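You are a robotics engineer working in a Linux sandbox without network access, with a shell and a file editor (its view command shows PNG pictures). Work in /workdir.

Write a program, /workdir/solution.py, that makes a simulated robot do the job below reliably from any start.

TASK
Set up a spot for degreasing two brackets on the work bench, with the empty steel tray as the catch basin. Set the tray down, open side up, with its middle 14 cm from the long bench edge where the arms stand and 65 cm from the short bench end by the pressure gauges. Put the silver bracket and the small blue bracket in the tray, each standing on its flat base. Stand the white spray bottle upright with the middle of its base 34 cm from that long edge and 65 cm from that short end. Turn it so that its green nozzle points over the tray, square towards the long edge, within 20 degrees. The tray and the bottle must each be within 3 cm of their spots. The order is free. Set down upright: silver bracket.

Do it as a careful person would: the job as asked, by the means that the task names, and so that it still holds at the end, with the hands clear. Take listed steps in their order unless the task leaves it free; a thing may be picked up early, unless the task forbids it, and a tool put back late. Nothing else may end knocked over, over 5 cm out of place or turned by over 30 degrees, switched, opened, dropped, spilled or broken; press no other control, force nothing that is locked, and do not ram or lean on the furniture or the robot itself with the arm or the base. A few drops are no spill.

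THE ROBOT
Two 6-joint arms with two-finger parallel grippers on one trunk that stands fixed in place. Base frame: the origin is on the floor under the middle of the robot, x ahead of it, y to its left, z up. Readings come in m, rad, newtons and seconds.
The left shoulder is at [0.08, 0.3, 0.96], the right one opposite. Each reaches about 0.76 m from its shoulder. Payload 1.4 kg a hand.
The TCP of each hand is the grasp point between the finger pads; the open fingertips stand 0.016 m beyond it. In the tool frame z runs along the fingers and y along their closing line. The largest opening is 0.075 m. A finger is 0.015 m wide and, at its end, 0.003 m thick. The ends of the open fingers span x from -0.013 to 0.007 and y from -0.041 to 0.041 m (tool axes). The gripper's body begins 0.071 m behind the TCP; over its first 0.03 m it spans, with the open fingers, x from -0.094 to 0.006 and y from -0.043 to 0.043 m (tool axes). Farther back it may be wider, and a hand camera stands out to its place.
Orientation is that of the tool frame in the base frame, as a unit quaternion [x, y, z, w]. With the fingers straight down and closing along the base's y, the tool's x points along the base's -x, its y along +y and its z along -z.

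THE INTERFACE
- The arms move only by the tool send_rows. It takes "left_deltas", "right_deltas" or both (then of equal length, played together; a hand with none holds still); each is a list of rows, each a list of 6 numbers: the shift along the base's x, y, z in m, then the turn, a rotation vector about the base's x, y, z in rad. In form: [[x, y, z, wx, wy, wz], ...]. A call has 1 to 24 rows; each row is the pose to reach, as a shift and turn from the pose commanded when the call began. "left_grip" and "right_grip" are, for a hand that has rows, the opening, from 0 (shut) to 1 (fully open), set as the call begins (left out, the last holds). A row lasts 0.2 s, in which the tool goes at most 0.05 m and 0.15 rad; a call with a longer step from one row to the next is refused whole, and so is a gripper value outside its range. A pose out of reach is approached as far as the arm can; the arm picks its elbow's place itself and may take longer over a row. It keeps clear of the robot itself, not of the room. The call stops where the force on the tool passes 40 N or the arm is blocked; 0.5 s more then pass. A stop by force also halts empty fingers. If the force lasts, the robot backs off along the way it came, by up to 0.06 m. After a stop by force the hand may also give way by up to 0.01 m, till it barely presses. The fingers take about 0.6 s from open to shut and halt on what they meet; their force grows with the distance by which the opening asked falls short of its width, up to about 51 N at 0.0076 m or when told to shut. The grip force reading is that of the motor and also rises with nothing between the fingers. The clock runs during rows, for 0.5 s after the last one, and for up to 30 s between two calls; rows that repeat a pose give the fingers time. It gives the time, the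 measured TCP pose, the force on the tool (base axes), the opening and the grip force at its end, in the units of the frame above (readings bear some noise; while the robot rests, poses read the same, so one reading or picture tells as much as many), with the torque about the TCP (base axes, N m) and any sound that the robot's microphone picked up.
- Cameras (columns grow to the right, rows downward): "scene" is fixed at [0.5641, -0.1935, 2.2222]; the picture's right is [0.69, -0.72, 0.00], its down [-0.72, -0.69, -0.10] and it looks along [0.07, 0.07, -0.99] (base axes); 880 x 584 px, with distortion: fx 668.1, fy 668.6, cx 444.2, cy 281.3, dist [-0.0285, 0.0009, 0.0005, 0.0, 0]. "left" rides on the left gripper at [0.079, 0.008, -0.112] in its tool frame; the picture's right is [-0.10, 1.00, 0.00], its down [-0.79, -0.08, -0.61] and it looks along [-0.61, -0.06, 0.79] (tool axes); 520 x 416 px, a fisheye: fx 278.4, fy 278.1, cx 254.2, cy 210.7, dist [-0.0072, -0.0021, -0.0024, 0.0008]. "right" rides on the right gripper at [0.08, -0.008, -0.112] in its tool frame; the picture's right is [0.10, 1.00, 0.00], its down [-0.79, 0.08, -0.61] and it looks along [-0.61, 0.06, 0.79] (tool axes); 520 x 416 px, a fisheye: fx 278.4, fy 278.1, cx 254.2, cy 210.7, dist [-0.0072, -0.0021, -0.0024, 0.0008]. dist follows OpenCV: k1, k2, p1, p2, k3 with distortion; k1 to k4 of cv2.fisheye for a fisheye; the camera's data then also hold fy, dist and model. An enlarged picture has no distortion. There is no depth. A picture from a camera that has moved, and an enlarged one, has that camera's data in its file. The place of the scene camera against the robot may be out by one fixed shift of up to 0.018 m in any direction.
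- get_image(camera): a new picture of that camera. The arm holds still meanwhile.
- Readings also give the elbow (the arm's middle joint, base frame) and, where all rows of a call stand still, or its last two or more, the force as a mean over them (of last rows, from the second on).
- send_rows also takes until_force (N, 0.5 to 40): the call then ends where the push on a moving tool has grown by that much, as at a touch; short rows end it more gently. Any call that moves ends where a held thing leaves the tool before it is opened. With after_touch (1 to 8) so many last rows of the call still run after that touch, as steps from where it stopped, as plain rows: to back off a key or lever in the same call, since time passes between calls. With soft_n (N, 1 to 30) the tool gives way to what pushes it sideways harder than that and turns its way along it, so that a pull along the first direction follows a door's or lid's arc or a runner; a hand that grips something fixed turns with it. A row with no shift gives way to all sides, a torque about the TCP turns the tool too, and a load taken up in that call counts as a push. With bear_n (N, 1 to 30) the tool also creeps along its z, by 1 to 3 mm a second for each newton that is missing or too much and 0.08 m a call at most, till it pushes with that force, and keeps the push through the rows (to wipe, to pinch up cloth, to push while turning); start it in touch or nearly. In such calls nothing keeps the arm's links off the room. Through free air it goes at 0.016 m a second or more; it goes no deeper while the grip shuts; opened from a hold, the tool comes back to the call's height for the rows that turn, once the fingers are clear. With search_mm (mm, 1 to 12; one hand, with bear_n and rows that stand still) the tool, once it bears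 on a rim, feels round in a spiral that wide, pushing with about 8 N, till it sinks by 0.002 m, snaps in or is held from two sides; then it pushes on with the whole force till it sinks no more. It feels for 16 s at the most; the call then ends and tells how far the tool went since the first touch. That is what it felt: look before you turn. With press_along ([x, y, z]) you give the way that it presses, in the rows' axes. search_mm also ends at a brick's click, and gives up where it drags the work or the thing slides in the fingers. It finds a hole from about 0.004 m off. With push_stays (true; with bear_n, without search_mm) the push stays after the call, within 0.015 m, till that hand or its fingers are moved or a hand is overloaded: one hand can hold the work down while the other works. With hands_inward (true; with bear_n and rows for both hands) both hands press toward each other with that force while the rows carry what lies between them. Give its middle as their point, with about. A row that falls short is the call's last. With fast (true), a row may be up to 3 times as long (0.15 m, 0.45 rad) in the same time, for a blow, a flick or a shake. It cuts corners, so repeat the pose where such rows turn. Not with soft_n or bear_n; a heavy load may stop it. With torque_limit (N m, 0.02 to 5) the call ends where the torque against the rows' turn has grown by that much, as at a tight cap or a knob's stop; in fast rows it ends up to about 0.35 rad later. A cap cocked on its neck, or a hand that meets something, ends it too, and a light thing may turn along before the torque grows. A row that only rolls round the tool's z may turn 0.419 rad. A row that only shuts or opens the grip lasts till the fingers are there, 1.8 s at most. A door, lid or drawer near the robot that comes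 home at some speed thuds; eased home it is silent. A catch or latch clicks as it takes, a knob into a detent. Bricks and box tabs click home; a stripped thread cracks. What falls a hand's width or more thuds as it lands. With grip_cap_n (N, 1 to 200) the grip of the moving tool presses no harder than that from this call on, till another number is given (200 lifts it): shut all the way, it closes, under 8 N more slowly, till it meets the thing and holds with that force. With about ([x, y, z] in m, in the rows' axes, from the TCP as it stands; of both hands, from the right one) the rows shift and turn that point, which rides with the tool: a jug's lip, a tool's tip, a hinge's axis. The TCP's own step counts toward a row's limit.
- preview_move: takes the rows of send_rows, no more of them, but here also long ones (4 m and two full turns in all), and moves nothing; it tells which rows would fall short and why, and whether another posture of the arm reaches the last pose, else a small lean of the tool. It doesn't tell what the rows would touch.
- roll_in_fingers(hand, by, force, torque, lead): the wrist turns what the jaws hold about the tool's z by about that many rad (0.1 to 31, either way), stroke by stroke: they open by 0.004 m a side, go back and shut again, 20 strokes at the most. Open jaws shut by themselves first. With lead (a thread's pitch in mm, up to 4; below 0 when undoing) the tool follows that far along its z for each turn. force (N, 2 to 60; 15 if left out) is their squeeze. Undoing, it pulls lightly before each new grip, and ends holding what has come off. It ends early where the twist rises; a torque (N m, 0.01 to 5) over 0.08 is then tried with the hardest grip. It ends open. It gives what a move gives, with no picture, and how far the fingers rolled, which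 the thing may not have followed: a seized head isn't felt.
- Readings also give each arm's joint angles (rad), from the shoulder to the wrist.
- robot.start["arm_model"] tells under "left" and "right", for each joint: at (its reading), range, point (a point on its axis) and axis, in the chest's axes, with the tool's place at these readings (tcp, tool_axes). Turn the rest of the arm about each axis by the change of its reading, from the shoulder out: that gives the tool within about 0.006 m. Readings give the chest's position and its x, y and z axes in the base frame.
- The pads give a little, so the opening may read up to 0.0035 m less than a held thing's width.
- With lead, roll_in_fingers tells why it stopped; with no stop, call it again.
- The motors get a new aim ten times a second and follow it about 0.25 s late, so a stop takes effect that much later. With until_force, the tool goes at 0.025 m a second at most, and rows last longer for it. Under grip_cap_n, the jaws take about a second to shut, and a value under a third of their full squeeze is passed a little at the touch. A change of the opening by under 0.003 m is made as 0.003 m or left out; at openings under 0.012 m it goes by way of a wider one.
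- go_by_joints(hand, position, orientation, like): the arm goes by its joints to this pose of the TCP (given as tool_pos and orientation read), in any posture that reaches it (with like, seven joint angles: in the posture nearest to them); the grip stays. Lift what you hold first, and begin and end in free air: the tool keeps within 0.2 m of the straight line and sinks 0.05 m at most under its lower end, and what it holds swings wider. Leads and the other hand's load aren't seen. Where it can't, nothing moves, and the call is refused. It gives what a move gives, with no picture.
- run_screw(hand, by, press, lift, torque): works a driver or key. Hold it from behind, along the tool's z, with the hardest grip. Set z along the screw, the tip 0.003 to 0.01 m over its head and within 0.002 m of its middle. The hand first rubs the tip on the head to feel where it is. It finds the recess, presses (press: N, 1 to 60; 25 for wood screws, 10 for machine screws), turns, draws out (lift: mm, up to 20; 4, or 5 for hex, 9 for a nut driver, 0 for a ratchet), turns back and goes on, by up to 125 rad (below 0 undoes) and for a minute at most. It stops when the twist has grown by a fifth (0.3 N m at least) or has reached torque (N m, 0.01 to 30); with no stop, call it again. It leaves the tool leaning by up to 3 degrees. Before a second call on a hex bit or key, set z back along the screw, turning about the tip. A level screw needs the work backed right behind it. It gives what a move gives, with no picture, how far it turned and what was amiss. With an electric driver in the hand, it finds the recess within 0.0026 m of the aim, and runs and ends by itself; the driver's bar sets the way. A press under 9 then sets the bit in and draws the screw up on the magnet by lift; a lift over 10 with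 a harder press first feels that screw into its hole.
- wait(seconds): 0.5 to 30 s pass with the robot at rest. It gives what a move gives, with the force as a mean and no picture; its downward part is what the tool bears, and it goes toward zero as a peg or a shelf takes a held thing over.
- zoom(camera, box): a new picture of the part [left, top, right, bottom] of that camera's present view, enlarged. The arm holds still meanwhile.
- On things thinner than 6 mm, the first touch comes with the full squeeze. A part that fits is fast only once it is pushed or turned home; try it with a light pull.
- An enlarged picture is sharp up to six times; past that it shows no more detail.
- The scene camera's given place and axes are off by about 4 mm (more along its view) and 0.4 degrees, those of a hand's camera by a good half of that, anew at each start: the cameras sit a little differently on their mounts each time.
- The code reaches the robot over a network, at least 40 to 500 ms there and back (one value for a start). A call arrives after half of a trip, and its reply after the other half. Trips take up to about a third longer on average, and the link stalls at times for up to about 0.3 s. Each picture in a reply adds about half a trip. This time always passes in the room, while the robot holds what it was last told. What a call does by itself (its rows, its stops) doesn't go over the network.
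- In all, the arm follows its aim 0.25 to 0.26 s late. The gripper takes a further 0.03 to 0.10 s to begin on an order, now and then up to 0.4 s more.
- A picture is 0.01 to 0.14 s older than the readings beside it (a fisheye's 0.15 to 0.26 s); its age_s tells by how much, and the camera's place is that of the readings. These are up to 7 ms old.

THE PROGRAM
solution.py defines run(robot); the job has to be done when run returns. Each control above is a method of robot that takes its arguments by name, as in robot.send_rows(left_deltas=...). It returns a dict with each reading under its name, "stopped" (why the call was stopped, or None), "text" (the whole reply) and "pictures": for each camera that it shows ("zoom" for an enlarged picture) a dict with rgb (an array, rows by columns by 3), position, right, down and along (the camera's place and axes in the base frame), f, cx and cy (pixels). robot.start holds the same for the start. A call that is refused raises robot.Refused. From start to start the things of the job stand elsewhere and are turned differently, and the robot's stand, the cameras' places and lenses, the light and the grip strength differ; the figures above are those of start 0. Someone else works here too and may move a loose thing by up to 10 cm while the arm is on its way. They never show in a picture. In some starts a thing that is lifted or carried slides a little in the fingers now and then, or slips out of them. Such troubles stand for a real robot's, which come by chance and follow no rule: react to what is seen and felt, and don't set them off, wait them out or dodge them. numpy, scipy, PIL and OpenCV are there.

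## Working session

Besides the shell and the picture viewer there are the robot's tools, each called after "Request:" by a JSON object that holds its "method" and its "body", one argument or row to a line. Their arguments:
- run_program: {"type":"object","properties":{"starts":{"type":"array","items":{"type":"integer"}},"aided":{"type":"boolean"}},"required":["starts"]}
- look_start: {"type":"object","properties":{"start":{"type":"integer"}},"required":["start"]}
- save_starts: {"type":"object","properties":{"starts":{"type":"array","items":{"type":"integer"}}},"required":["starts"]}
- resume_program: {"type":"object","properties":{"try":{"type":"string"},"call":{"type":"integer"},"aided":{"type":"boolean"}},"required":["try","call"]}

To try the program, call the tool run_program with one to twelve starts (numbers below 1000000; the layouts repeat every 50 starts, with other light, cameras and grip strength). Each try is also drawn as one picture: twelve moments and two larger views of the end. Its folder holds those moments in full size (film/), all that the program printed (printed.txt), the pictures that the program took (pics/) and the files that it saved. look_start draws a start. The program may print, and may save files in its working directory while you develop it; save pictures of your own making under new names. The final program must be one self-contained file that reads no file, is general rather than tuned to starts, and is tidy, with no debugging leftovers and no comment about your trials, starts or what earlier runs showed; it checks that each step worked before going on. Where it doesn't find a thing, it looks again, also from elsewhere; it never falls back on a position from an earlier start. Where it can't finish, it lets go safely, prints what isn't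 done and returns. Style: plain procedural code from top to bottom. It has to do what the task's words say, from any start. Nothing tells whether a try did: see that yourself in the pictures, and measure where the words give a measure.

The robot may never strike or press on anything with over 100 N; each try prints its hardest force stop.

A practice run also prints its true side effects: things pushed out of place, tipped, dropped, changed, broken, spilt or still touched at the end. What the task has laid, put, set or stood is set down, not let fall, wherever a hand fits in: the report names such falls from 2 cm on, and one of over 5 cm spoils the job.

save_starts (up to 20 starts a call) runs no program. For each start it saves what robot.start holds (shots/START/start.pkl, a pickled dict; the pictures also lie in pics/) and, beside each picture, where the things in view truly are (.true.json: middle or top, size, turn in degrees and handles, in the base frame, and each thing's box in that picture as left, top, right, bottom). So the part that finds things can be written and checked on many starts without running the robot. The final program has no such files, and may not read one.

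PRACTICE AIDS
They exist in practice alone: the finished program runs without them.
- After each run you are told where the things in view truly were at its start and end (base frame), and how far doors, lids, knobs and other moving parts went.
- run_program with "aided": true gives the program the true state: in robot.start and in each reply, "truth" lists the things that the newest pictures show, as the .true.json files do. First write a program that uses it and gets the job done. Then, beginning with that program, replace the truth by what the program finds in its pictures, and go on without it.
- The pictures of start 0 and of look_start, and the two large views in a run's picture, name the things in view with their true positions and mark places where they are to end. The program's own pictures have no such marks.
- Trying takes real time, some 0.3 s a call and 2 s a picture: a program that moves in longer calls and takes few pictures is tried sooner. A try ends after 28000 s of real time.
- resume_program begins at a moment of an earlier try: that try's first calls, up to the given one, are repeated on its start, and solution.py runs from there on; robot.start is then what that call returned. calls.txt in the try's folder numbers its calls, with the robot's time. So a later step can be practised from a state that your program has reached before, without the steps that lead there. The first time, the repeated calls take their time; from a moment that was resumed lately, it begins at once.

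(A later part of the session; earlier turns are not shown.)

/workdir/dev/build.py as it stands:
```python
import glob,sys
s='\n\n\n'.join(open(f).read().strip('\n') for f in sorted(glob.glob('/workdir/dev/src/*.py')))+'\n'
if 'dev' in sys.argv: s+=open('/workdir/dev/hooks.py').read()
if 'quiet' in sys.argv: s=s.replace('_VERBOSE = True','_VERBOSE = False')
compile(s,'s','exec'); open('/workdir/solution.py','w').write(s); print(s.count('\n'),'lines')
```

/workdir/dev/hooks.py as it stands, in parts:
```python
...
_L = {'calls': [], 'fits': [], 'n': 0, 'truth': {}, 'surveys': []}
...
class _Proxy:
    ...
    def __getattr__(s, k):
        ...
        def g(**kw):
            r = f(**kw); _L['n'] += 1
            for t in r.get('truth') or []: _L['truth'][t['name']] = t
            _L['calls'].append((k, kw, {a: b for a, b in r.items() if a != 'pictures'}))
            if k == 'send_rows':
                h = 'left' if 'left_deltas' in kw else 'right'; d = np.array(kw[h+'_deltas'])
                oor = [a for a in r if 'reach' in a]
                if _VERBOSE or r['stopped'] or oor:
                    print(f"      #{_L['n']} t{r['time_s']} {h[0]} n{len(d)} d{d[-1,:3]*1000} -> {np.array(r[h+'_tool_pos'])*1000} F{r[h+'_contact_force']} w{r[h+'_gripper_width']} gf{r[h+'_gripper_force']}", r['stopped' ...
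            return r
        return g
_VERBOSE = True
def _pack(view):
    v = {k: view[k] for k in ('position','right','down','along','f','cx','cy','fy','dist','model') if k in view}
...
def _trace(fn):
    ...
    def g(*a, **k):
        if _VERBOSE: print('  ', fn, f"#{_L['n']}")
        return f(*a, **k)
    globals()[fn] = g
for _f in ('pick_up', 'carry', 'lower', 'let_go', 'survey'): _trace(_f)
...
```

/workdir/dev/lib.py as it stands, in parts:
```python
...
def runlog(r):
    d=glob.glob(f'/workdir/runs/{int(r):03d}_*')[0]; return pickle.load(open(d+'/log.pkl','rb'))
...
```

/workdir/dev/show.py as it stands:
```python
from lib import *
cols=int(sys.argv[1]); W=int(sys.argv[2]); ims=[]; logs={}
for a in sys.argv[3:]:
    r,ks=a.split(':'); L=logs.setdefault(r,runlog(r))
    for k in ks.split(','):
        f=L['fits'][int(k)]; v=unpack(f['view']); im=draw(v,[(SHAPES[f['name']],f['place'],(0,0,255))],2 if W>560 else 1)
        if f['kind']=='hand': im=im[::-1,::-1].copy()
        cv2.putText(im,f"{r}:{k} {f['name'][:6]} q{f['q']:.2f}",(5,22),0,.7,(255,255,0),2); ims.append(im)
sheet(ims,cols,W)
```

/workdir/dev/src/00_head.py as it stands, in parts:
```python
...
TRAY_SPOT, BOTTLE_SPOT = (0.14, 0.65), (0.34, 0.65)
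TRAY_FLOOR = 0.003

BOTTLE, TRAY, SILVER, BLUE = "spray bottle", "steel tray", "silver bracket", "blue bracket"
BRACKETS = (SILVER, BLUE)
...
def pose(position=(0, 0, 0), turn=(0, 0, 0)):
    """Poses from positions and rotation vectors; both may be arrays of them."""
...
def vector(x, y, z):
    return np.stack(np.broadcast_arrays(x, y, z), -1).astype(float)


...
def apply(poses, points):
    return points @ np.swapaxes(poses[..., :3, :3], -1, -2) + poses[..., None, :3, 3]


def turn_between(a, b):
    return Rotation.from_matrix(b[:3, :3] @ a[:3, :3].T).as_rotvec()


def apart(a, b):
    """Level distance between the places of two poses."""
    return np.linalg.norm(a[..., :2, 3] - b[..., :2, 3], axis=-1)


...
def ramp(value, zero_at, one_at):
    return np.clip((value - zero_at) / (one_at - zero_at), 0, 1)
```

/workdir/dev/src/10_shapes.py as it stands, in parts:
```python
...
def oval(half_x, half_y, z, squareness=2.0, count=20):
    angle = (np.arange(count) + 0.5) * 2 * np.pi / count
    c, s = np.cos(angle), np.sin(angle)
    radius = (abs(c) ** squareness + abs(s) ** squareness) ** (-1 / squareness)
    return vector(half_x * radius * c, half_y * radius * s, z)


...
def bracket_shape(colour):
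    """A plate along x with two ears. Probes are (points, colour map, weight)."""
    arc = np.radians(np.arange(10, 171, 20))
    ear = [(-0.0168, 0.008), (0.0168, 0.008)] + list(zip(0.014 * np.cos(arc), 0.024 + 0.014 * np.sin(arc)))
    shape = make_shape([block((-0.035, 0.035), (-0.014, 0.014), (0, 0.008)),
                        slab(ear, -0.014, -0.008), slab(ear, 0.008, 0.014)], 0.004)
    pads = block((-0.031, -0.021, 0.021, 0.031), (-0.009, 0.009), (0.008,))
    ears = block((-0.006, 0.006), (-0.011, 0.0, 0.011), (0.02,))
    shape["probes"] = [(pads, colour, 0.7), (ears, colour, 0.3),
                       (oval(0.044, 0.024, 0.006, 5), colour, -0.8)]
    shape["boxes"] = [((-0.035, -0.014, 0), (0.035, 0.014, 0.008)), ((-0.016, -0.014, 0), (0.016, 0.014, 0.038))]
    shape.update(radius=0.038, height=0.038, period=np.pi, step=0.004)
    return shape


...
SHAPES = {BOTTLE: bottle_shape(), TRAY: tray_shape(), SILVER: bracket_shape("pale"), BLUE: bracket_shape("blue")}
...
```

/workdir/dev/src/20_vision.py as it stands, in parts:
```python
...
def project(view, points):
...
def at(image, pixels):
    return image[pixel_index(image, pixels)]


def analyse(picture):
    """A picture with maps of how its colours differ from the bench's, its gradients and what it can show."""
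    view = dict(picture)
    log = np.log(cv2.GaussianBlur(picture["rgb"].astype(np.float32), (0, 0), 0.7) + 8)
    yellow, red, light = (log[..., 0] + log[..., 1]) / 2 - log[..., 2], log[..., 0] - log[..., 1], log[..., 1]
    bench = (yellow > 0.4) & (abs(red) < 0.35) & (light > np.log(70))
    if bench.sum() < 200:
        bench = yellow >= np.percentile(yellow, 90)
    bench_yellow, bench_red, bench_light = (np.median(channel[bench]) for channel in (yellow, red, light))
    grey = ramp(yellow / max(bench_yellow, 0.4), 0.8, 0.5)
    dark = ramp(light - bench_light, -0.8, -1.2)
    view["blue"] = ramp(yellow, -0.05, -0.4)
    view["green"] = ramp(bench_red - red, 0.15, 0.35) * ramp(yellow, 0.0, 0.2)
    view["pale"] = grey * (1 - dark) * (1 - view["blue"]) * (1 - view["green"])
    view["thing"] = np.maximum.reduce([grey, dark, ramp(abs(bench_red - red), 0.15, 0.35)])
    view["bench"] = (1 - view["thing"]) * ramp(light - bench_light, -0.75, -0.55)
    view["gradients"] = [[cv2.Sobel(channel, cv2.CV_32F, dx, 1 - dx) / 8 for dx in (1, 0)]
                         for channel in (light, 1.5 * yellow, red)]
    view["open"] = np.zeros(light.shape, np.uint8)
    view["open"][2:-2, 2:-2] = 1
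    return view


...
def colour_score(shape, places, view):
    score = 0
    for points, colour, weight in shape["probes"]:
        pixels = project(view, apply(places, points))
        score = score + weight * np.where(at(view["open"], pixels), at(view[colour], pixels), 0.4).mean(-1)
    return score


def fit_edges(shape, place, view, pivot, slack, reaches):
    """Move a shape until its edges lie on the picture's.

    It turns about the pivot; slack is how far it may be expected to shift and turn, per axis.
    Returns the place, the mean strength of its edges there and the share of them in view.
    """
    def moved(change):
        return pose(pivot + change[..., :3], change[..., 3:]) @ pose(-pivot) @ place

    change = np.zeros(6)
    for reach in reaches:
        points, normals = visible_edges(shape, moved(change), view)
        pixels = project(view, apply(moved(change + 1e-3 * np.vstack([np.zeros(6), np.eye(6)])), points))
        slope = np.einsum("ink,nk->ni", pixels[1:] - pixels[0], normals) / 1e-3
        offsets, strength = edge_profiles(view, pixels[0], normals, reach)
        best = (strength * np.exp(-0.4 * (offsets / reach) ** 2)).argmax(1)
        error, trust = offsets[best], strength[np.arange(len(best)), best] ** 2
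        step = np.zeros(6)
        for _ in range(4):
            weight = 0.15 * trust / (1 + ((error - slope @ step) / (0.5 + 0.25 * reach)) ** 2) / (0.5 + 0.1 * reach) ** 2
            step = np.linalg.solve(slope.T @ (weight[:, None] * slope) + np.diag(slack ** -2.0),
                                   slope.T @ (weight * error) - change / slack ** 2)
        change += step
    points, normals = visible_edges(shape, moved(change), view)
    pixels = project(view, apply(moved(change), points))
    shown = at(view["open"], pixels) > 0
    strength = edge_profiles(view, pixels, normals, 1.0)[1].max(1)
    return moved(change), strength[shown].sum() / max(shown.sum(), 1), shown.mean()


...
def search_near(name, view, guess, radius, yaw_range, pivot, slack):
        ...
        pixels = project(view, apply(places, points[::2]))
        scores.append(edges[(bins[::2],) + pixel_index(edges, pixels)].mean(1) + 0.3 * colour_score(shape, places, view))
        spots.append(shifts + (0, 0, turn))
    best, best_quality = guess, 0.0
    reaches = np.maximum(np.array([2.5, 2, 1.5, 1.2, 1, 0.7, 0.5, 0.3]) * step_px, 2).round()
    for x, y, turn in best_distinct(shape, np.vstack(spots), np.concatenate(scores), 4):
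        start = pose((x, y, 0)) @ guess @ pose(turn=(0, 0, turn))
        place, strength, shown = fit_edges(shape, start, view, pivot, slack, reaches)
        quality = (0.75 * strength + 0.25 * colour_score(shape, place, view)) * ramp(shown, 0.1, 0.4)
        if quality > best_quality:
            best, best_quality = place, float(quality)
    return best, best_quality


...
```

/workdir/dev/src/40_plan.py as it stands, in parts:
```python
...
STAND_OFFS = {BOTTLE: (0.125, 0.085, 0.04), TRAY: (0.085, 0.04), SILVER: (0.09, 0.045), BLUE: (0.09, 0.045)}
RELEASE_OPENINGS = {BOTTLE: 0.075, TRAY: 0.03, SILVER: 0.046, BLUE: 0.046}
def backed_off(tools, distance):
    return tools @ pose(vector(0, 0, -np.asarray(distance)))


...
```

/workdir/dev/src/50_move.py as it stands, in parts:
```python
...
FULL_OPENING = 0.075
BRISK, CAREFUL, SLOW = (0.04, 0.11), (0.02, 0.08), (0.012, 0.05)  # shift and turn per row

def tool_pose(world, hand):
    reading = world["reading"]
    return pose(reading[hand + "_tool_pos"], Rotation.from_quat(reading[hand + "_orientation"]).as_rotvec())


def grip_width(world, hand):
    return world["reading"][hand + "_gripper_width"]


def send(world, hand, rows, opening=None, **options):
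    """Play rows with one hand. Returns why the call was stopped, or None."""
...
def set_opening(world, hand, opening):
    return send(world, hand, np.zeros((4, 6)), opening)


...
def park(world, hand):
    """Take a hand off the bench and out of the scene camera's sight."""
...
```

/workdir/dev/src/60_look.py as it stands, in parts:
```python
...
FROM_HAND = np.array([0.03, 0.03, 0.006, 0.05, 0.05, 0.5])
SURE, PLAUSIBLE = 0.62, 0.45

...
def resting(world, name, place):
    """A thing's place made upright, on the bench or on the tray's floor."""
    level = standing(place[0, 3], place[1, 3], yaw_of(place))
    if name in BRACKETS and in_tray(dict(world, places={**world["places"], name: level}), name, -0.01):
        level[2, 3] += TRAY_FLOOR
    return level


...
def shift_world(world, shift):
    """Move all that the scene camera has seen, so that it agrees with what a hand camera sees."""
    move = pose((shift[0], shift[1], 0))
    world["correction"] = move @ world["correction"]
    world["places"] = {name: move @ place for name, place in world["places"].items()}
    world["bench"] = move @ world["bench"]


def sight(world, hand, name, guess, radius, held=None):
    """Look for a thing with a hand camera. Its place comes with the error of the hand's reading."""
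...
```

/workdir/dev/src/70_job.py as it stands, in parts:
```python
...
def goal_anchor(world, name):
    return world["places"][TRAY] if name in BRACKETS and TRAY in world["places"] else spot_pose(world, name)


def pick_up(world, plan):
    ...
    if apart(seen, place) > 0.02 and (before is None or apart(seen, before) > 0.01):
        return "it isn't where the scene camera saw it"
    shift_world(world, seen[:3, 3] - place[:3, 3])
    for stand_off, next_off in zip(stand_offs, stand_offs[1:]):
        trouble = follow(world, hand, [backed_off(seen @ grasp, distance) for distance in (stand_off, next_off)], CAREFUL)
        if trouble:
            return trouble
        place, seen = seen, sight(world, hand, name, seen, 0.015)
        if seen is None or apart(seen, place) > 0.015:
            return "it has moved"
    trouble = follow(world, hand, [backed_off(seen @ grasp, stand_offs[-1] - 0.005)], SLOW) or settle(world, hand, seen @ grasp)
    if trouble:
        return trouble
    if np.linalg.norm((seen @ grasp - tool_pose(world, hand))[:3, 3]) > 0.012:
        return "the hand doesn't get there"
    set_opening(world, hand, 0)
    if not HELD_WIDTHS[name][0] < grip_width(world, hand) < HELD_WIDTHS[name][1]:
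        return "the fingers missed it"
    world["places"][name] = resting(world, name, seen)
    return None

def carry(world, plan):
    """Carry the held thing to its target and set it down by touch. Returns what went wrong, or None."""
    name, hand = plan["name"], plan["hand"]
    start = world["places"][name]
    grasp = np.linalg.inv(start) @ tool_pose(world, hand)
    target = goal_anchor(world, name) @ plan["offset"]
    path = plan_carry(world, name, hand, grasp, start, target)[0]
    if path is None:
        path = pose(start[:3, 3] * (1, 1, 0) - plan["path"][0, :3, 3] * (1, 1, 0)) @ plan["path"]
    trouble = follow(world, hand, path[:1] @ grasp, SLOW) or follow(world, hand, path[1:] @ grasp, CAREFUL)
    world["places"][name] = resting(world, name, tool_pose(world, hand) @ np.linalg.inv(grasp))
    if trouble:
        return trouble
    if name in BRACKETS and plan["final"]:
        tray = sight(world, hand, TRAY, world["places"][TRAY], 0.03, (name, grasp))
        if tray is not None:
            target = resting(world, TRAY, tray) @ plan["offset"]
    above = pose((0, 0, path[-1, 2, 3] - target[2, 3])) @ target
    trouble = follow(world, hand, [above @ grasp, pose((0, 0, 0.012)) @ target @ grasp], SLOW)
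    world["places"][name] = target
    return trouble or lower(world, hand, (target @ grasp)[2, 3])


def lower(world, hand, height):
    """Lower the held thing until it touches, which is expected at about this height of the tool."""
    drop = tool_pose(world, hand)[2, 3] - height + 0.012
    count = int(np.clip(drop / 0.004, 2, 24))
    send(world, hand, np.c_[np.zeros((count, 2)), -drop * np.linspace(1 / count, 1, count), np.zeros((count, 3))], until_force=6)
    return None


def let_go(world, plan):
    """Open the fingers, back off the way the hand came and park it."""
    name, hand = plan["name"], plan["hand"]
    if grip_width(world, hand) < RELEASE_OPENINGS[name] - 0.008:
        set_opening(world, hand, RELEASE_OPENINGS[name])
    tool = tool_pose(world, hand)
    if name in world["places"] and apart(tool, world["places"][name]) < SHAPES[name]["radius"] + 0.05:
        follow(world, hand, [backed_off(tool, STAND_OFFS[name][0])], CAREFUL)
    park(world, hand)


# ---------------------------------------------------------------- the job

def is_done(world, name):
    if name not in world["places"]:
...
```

View /workdir/dev/a.jpg

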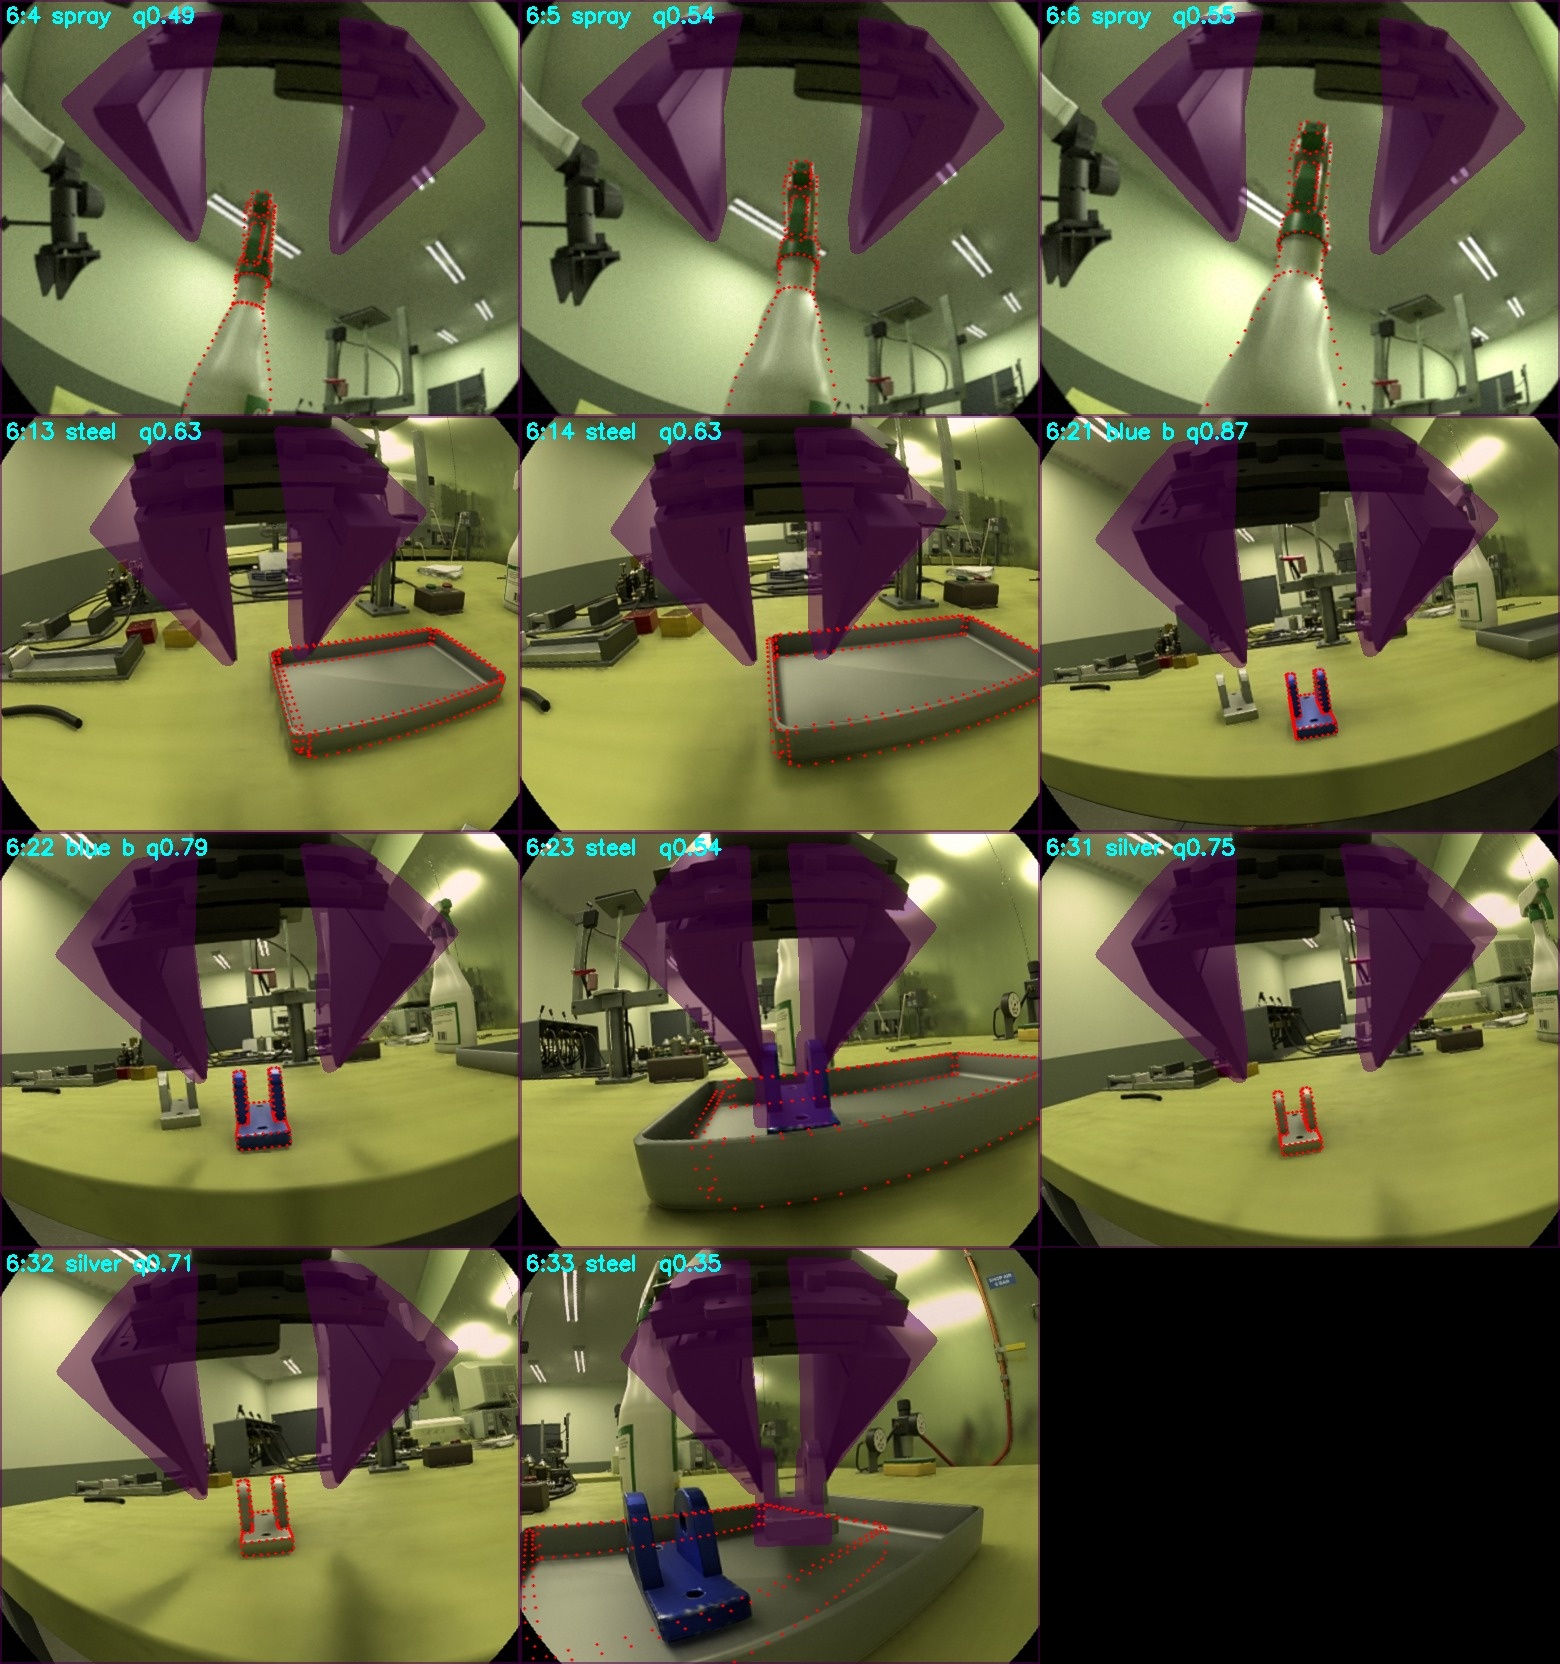

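```bash
cd /workdir/dev; python show.py 3 584 6:0,1,2,3,34,36,37,38,39; python - <<'E'
import sys; sys.path.insert(0,'.')
from lib import *
L=runlog(6); print(L['fits'][38]['truth']['plain bracket'], L['fits'][38]['truth']['steel parts tray'])
print(L['calls'][66][2]['text'])
E
```

```text
{'name': 'plain bracket', 'centre': [0.483, -0.184, 0.923], 'size': [0.07, 0.028, 0.038], 'yaw': -35.0, 'tilt': 0, 'foot_top_z': [0.904, 0.942]} {'name': 'steel parts tray', 'centre': [0.476, -0.141, 0.911], 'size': [0.2, 0.125, 0.022], 'yaw': -92.0, 'tilt': 0, 'foot_top_z': [0.9, 0.922]}
time_s: 121.6
left_tool_pos: [0.4805, -0.1253, 0.9547]
left_orientation: [-0.031, 0.88, -0.037, 0.472]
left_contact_force: [-0.8, 2.2, 0.5]
left_ft_torque: [0.02, 0.05, 0.01]
left_gripper_width: 0.0275
left_gripper_force: 58.0
left_joint angles: [0.935, 0.82, 0.0, 1.007, 0.557, 2.278, 0.714]
left_elbow: [0.1859, 0.1289, 1.1402]
right_tool_pos: [0.2441, -0.4174, 1.1032]
right_orientation: [0.251, 0.887, -0.11, 0.373]
right_contact_force: [-0.1, 0.2, -0.4]
right_ft_torque: [-0.02, 0.01, -0.02]
right_gripper_width: 0.0751
right_gripper_force: 0.1
right_joint angles: [-0.569, -0.642, 0.0, 1.906, 1.08, 1.566, -0.016]
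right_elbow: [-0.056, -0.226, 1.1709]
left joints allow a turn about the tool's z of: [2.793, -1.222]
chest position: [0.0, -0.0, 0.9601]
chest axes: [[1.0, 0.0, 0.0], [0.0, 1.0, 0.0], [0.0, 0.0, 1.0]]
stopped in row 2 (left hand): the force on the tool changed by as much as was asked; the commanded pose now lies on the row's line, as far along as the tool got
```

View /workdir/dev/a.jpg

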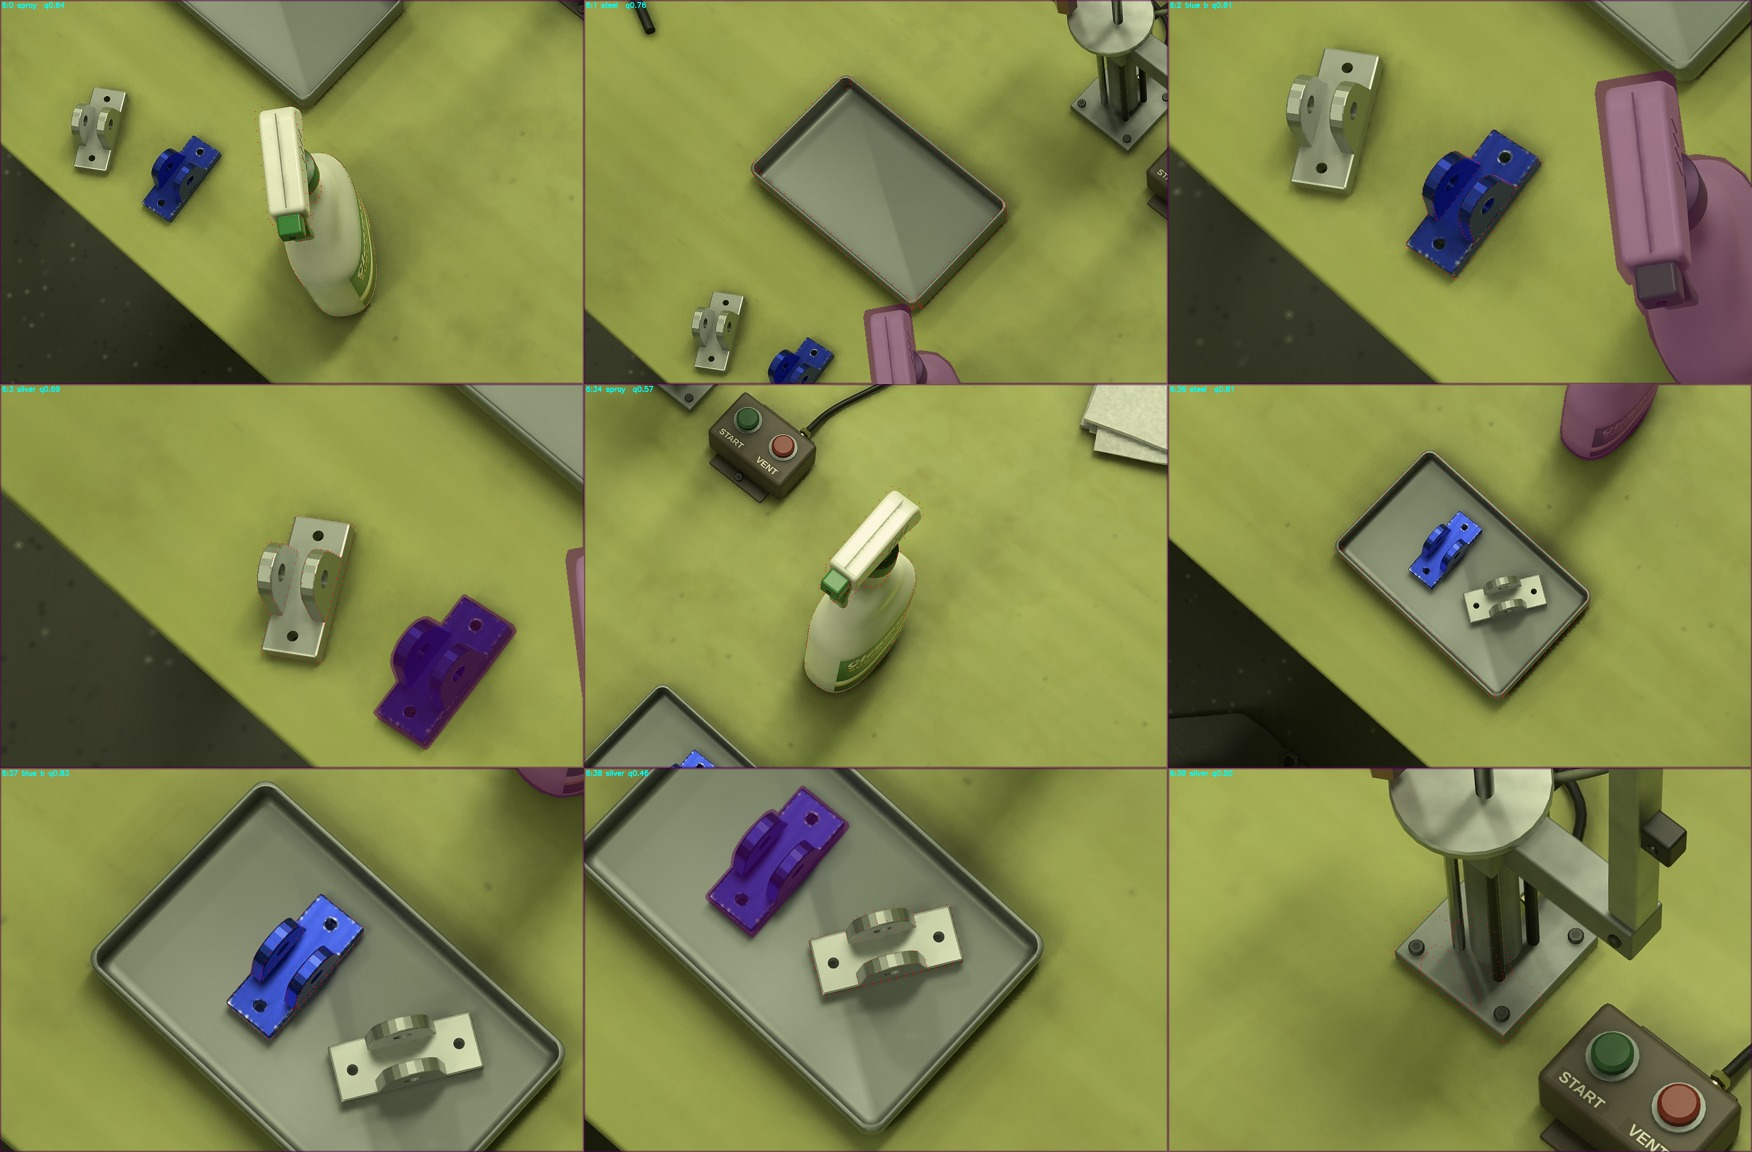

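```bash
cd /workdir/dev; cat > ed.py <<'E'
import re
def sub(f,a,b):
    f='/workdir/dev/'+(f if '.' in f else __import__('glob').glob('/workdir/dev/src/'+f+'*')[0][13:]); s=open(f).read(); assert s.count(a)==1,(f,a,s.count(a)); open(f,'w').write(s.replace(a,b))
def fn(f,name,new):
    f=__import__('glob').glob('/workdir/dev/src/'+f+'*')[0]; s=open(f).read()
    m=re.search(r'^def '+name+r'\(.*?(?=^\S|\Z)',s,re.S|re.M) if False else None
    i=s.index('def '+name+'('); m=re.search(r'\n\n\n(?=\S)|\n*\Z',s[i:]); j=i+m.start()
    open(f,'w').write(s[:i]+new.strip('\n')+s[j:] if new.strip() else s[:i]+s[j:].lstrip('\n'))
E
python - <<'E'
from ed import *
sub('00',"TRAY_FLOOR = 0.003","TRAY_FLOOR = 0.004")
sub('50',"BRISK, CAREFUL, SLOW = (0.04, 0.11), (0.02, 0.08), (0.012, 0.05)  # shift and turn per row",
 "BRISK, CAREFUL, SLOW = (0.04, 0.11, 14), (0.02, 0.08, 6), (0.012, 0.05, 8)  # shift and turn per row, rows per call")
fn('50','follow','''
def resample(poses, pace, gentle_ends):
    """Poses along a path, one for each row."""
    poses = np.array(poses)
    turns = Rotation.from_matrix(poses[:, :3, :3])
    lengths = np.maximum(np.linalg.norm(np.diff(poses[:, :3, 3], axis=0), axis=1) / pace[0],
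                         (turns[1:] * turns[:-1].inv()).magnitude() / pace[1])
    marks = np.r_[0, np.cumsum(lengths + 1e-6)]
    speeds = np.ones(int(marks[-1]) + 1)
    if gentle_ends:
        speeds = np.r_[0.6, speeds[1:], 0.4]
    times = np.minimum(marks[-1] * np.cumsum(speeds) / speeds.sum(), marks[-1])
    return pose(vector(*(np.interp(times, marks, poses[:, axis, 3]) for axis in range(3))), Slerp(marks, turns)(times).as_rotvec())


def follow(world, hand, path, pace, opening=None):
    """Take the tool through a list of poses. Returns why it was stopped, or None.

    Each call starts from the measured pose, which makes up for the give of the joints.
    """
    poses = resample([tool_pose(world, hand), *path], pace, False)
    for leg in np.array_split(poses, -(-len(poses) // pace[2])):
        start = tool_pose(world, hand)
        rows = [np.r_[(goal - start)[:3, 3], turn_between(start, goal)] for goal in resample([start, *leg], pace, True)]
        if len(rows) > 24:
            return "the arm has fallen behind"
        stopped = send(world, hand, rows, opening)
        if stopped:
            return stopped
    return None
''')
fn('50','settle','''
def settle(world, hand, goal, tries):
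    """Go straight to a pose, and go on till the tool is there. Returns why it was stopped, or None."""
    for _ in range(tries):
        stopped = follow(world, hand, [goal], SLOW)
        error = (goal - tool_pose(world, hand))[:3, 3]
        if stopped or (abs(error[2]) < 0.003 and np.linalg.norm(error) < 0.004):
            return stopped
    return None


def shift_by(world, hand, shift, opening=None):
    return send(world, hand, np.outer((0.5, 1, 1), np.r_[shift, 0, 0, 0]), opening)
''')
fn('70','carry','''
def carry(world, plan):
    """Carry the held thing to its target and set it down by touch. Returns what went wrong, or None."""
    name, hand = plan["name"], plan["hand"]
    start = world["places"][name]
    grasp = np.linalg.inv(start) @ tool_pose(world, hand)
    target = goal_anchor(world, name) @ plan["offset"]
    path = plan["path"].copy()
    path[:, :2, 3] += np.linspace((start - path[0])[:2, 3], (target - path[-1])[:2, 3], len(path))
    trouble = settle(world, hand, path[0] @ grasp, 5) or follow(world, hand, path[1:] @ grasp, CAREFUL)
    world["places"][name] = resting(world, name, tool_pose(world, hand) @ np.linalg.inv(grasp))
    if trouble:
        return trouble
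    if name in BRACKETS and plan["final"]:
        sight(world, hand, TRAY, world["places"][TRAY], 0.03, (name, grasp))
    trouble = settle(world, hand, path[-1] @ grasp, 1)
    world["places"][name] = target
    return trouble or lower(world, hand, (target @ grasp)[2, 3])
''')
fn('70','lower','''
def lower(world, hand, height):
    """Lower the held thing until it bears, which is expected at about this height of the tool."""
    idle = 0.0
    for _ in range(16):
        before = tool_pose(world, hand)[2, 3]
        step = np.clip(0.5 * (before - height), 0.007, 0.016)
        stopped = shift_by(world, hand, (0, 0, -step))
        if stopped:
            return stopped
        idle = idle + step if before - tool_pose(world, hand)[2, 3] < 0.25 * step else 0.0
        force = world["reading"][hand + "_contact_force"][2]
        if idle > 0 and (force > 8 or (idle > 0.02 and force > 4)):
            return None
    return None
''')
fn('70','let_go','''
def let_go(world, plan):
    """Open the fingers, back off the way the hand came and park it."""
    name, hand = plan["name"], plan["hand"]
    if grip_width(world, hand) < RELEASE_OPENINGS[name] - 0.008:
        if world["reading"][hand + "_contact_force"][2] > 3:
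            shift_by(world, hand, (0, 0, 0.01))
        set_opening(world, hand, RELEASE_OPENINGS[name])
    tool = tool_pose(world, hand)
    if name in world["places"] and apart(tool, world["places"][name]) < SHAPES[name]["radius"] + 0.05:
        lifted = pose((0, 0, 0 if name == BOTTLE else 0.022)) @ tool
        follow(world, hand, [lifted, backed_off(lifted, STAND_OFFS[name][0] - 0.03 * (name != BOTTLE))], CAREFUL)
    park(world, hand)
''')
sub('70','''settle(world, hand, seen @ grasp)''','''settle(world, hand, seen @ grasp, 3)''')
sub('70','''        if seen is None or apart(seen, place) > 0.015:
            return "it has moved"
''','''        if seen is None or apart(seen, place) > 0.015:
            return "it has moved"
        shift_world(world, seen[:3, 3] - place[:3, 3])
''')
sub('10','''    shape["boxes"] = [((-0.035, -0.014, 0)''','''    shape["holes"] = np.array([(-0.026, 0, 0.008), (0.026, 0, 0.008)])
    shape["boxes"] = [((-0.035, -0.014, 0)''')
sub('20','''    view["blue"] = ramp''','''    view["light"] = light
    view["blue"] = ramp''')
sub('20','''def fit_edges(''','''def hole_score(shape, place, view):
    """From 0 to 1: whether all of a shape's holes show as dark spots."""
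    if "holes" not in shape:
        return 0.0
    inner, outer = (at(view["light"], project(view, apply(place, shape["holes"][:, None] + oval(radius, radius, 0, 2, 8))))
                    for radius in (0.001, 0.0055))
    return ramp(np.percentile(outer, 25, axis=1) - np.median(inner, axis=1), 0.1, 0.5).min()


def fit_edges(''')
sub('20','''        quality = (0.75 * strength + 0.25 * colour_score(shape, place, view)) * ramp(shown, 0.1, 0.4)''',
'''        looks = max(colour_score(shape, place, view), hole_score(shape, place, view))
        quality = (0.7 * strength + 0.3 * looks) * ramp(shown, 0.1, 0.4)''')
sub('60','SURE, PLAUSIBLE = 0.62, 0.45','SURE, PLAUSIBLE = 0.56, 0.45')
sub('hooks.py','''            for t in r.get('truth') or []: _L['truth'][t['name']] = t
            _L['calls']''','''            for t in r.get('truth') or []:
                o = _L['truth'].get(t['name'])
                if o and 'centre' in t and 'tilt' in t and (np.linalg.norm(np.subtract(o['centre'], t['centre'])) > .002 or o['tilt'] != t['tilt'] or abs(o['yaw'] - t['yaw']) > 1):
                    print(f"        TRUE #{_L['n']} {t['name']} {t['centre']} yaw{t['yaw']} tilt{t['tilt']} foot{t['foot_top_z'][0]} moved {(np.subtract(t['centre'], o['centre'])*1000).round()} {t['yaw']-o['yaw']}")
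                _L['truth'][t['name']] = t
            _L['calls']''')
sub('hooks.py','''        return f(*a, **k)
''','''        if fn in ('lower', 'let_go') and _PEEK and _L['truth']: a[0]['robot'].get_image(camera=a[1] if fn == 'lower' else a[1]['hand'])
        return f(*a, **k)
''')
sub('hooks.py','_VERBOSE = True','_VERBOSE = True\n_PEEK = True')
E
python build.py dev
```

```text
1326 lines
```

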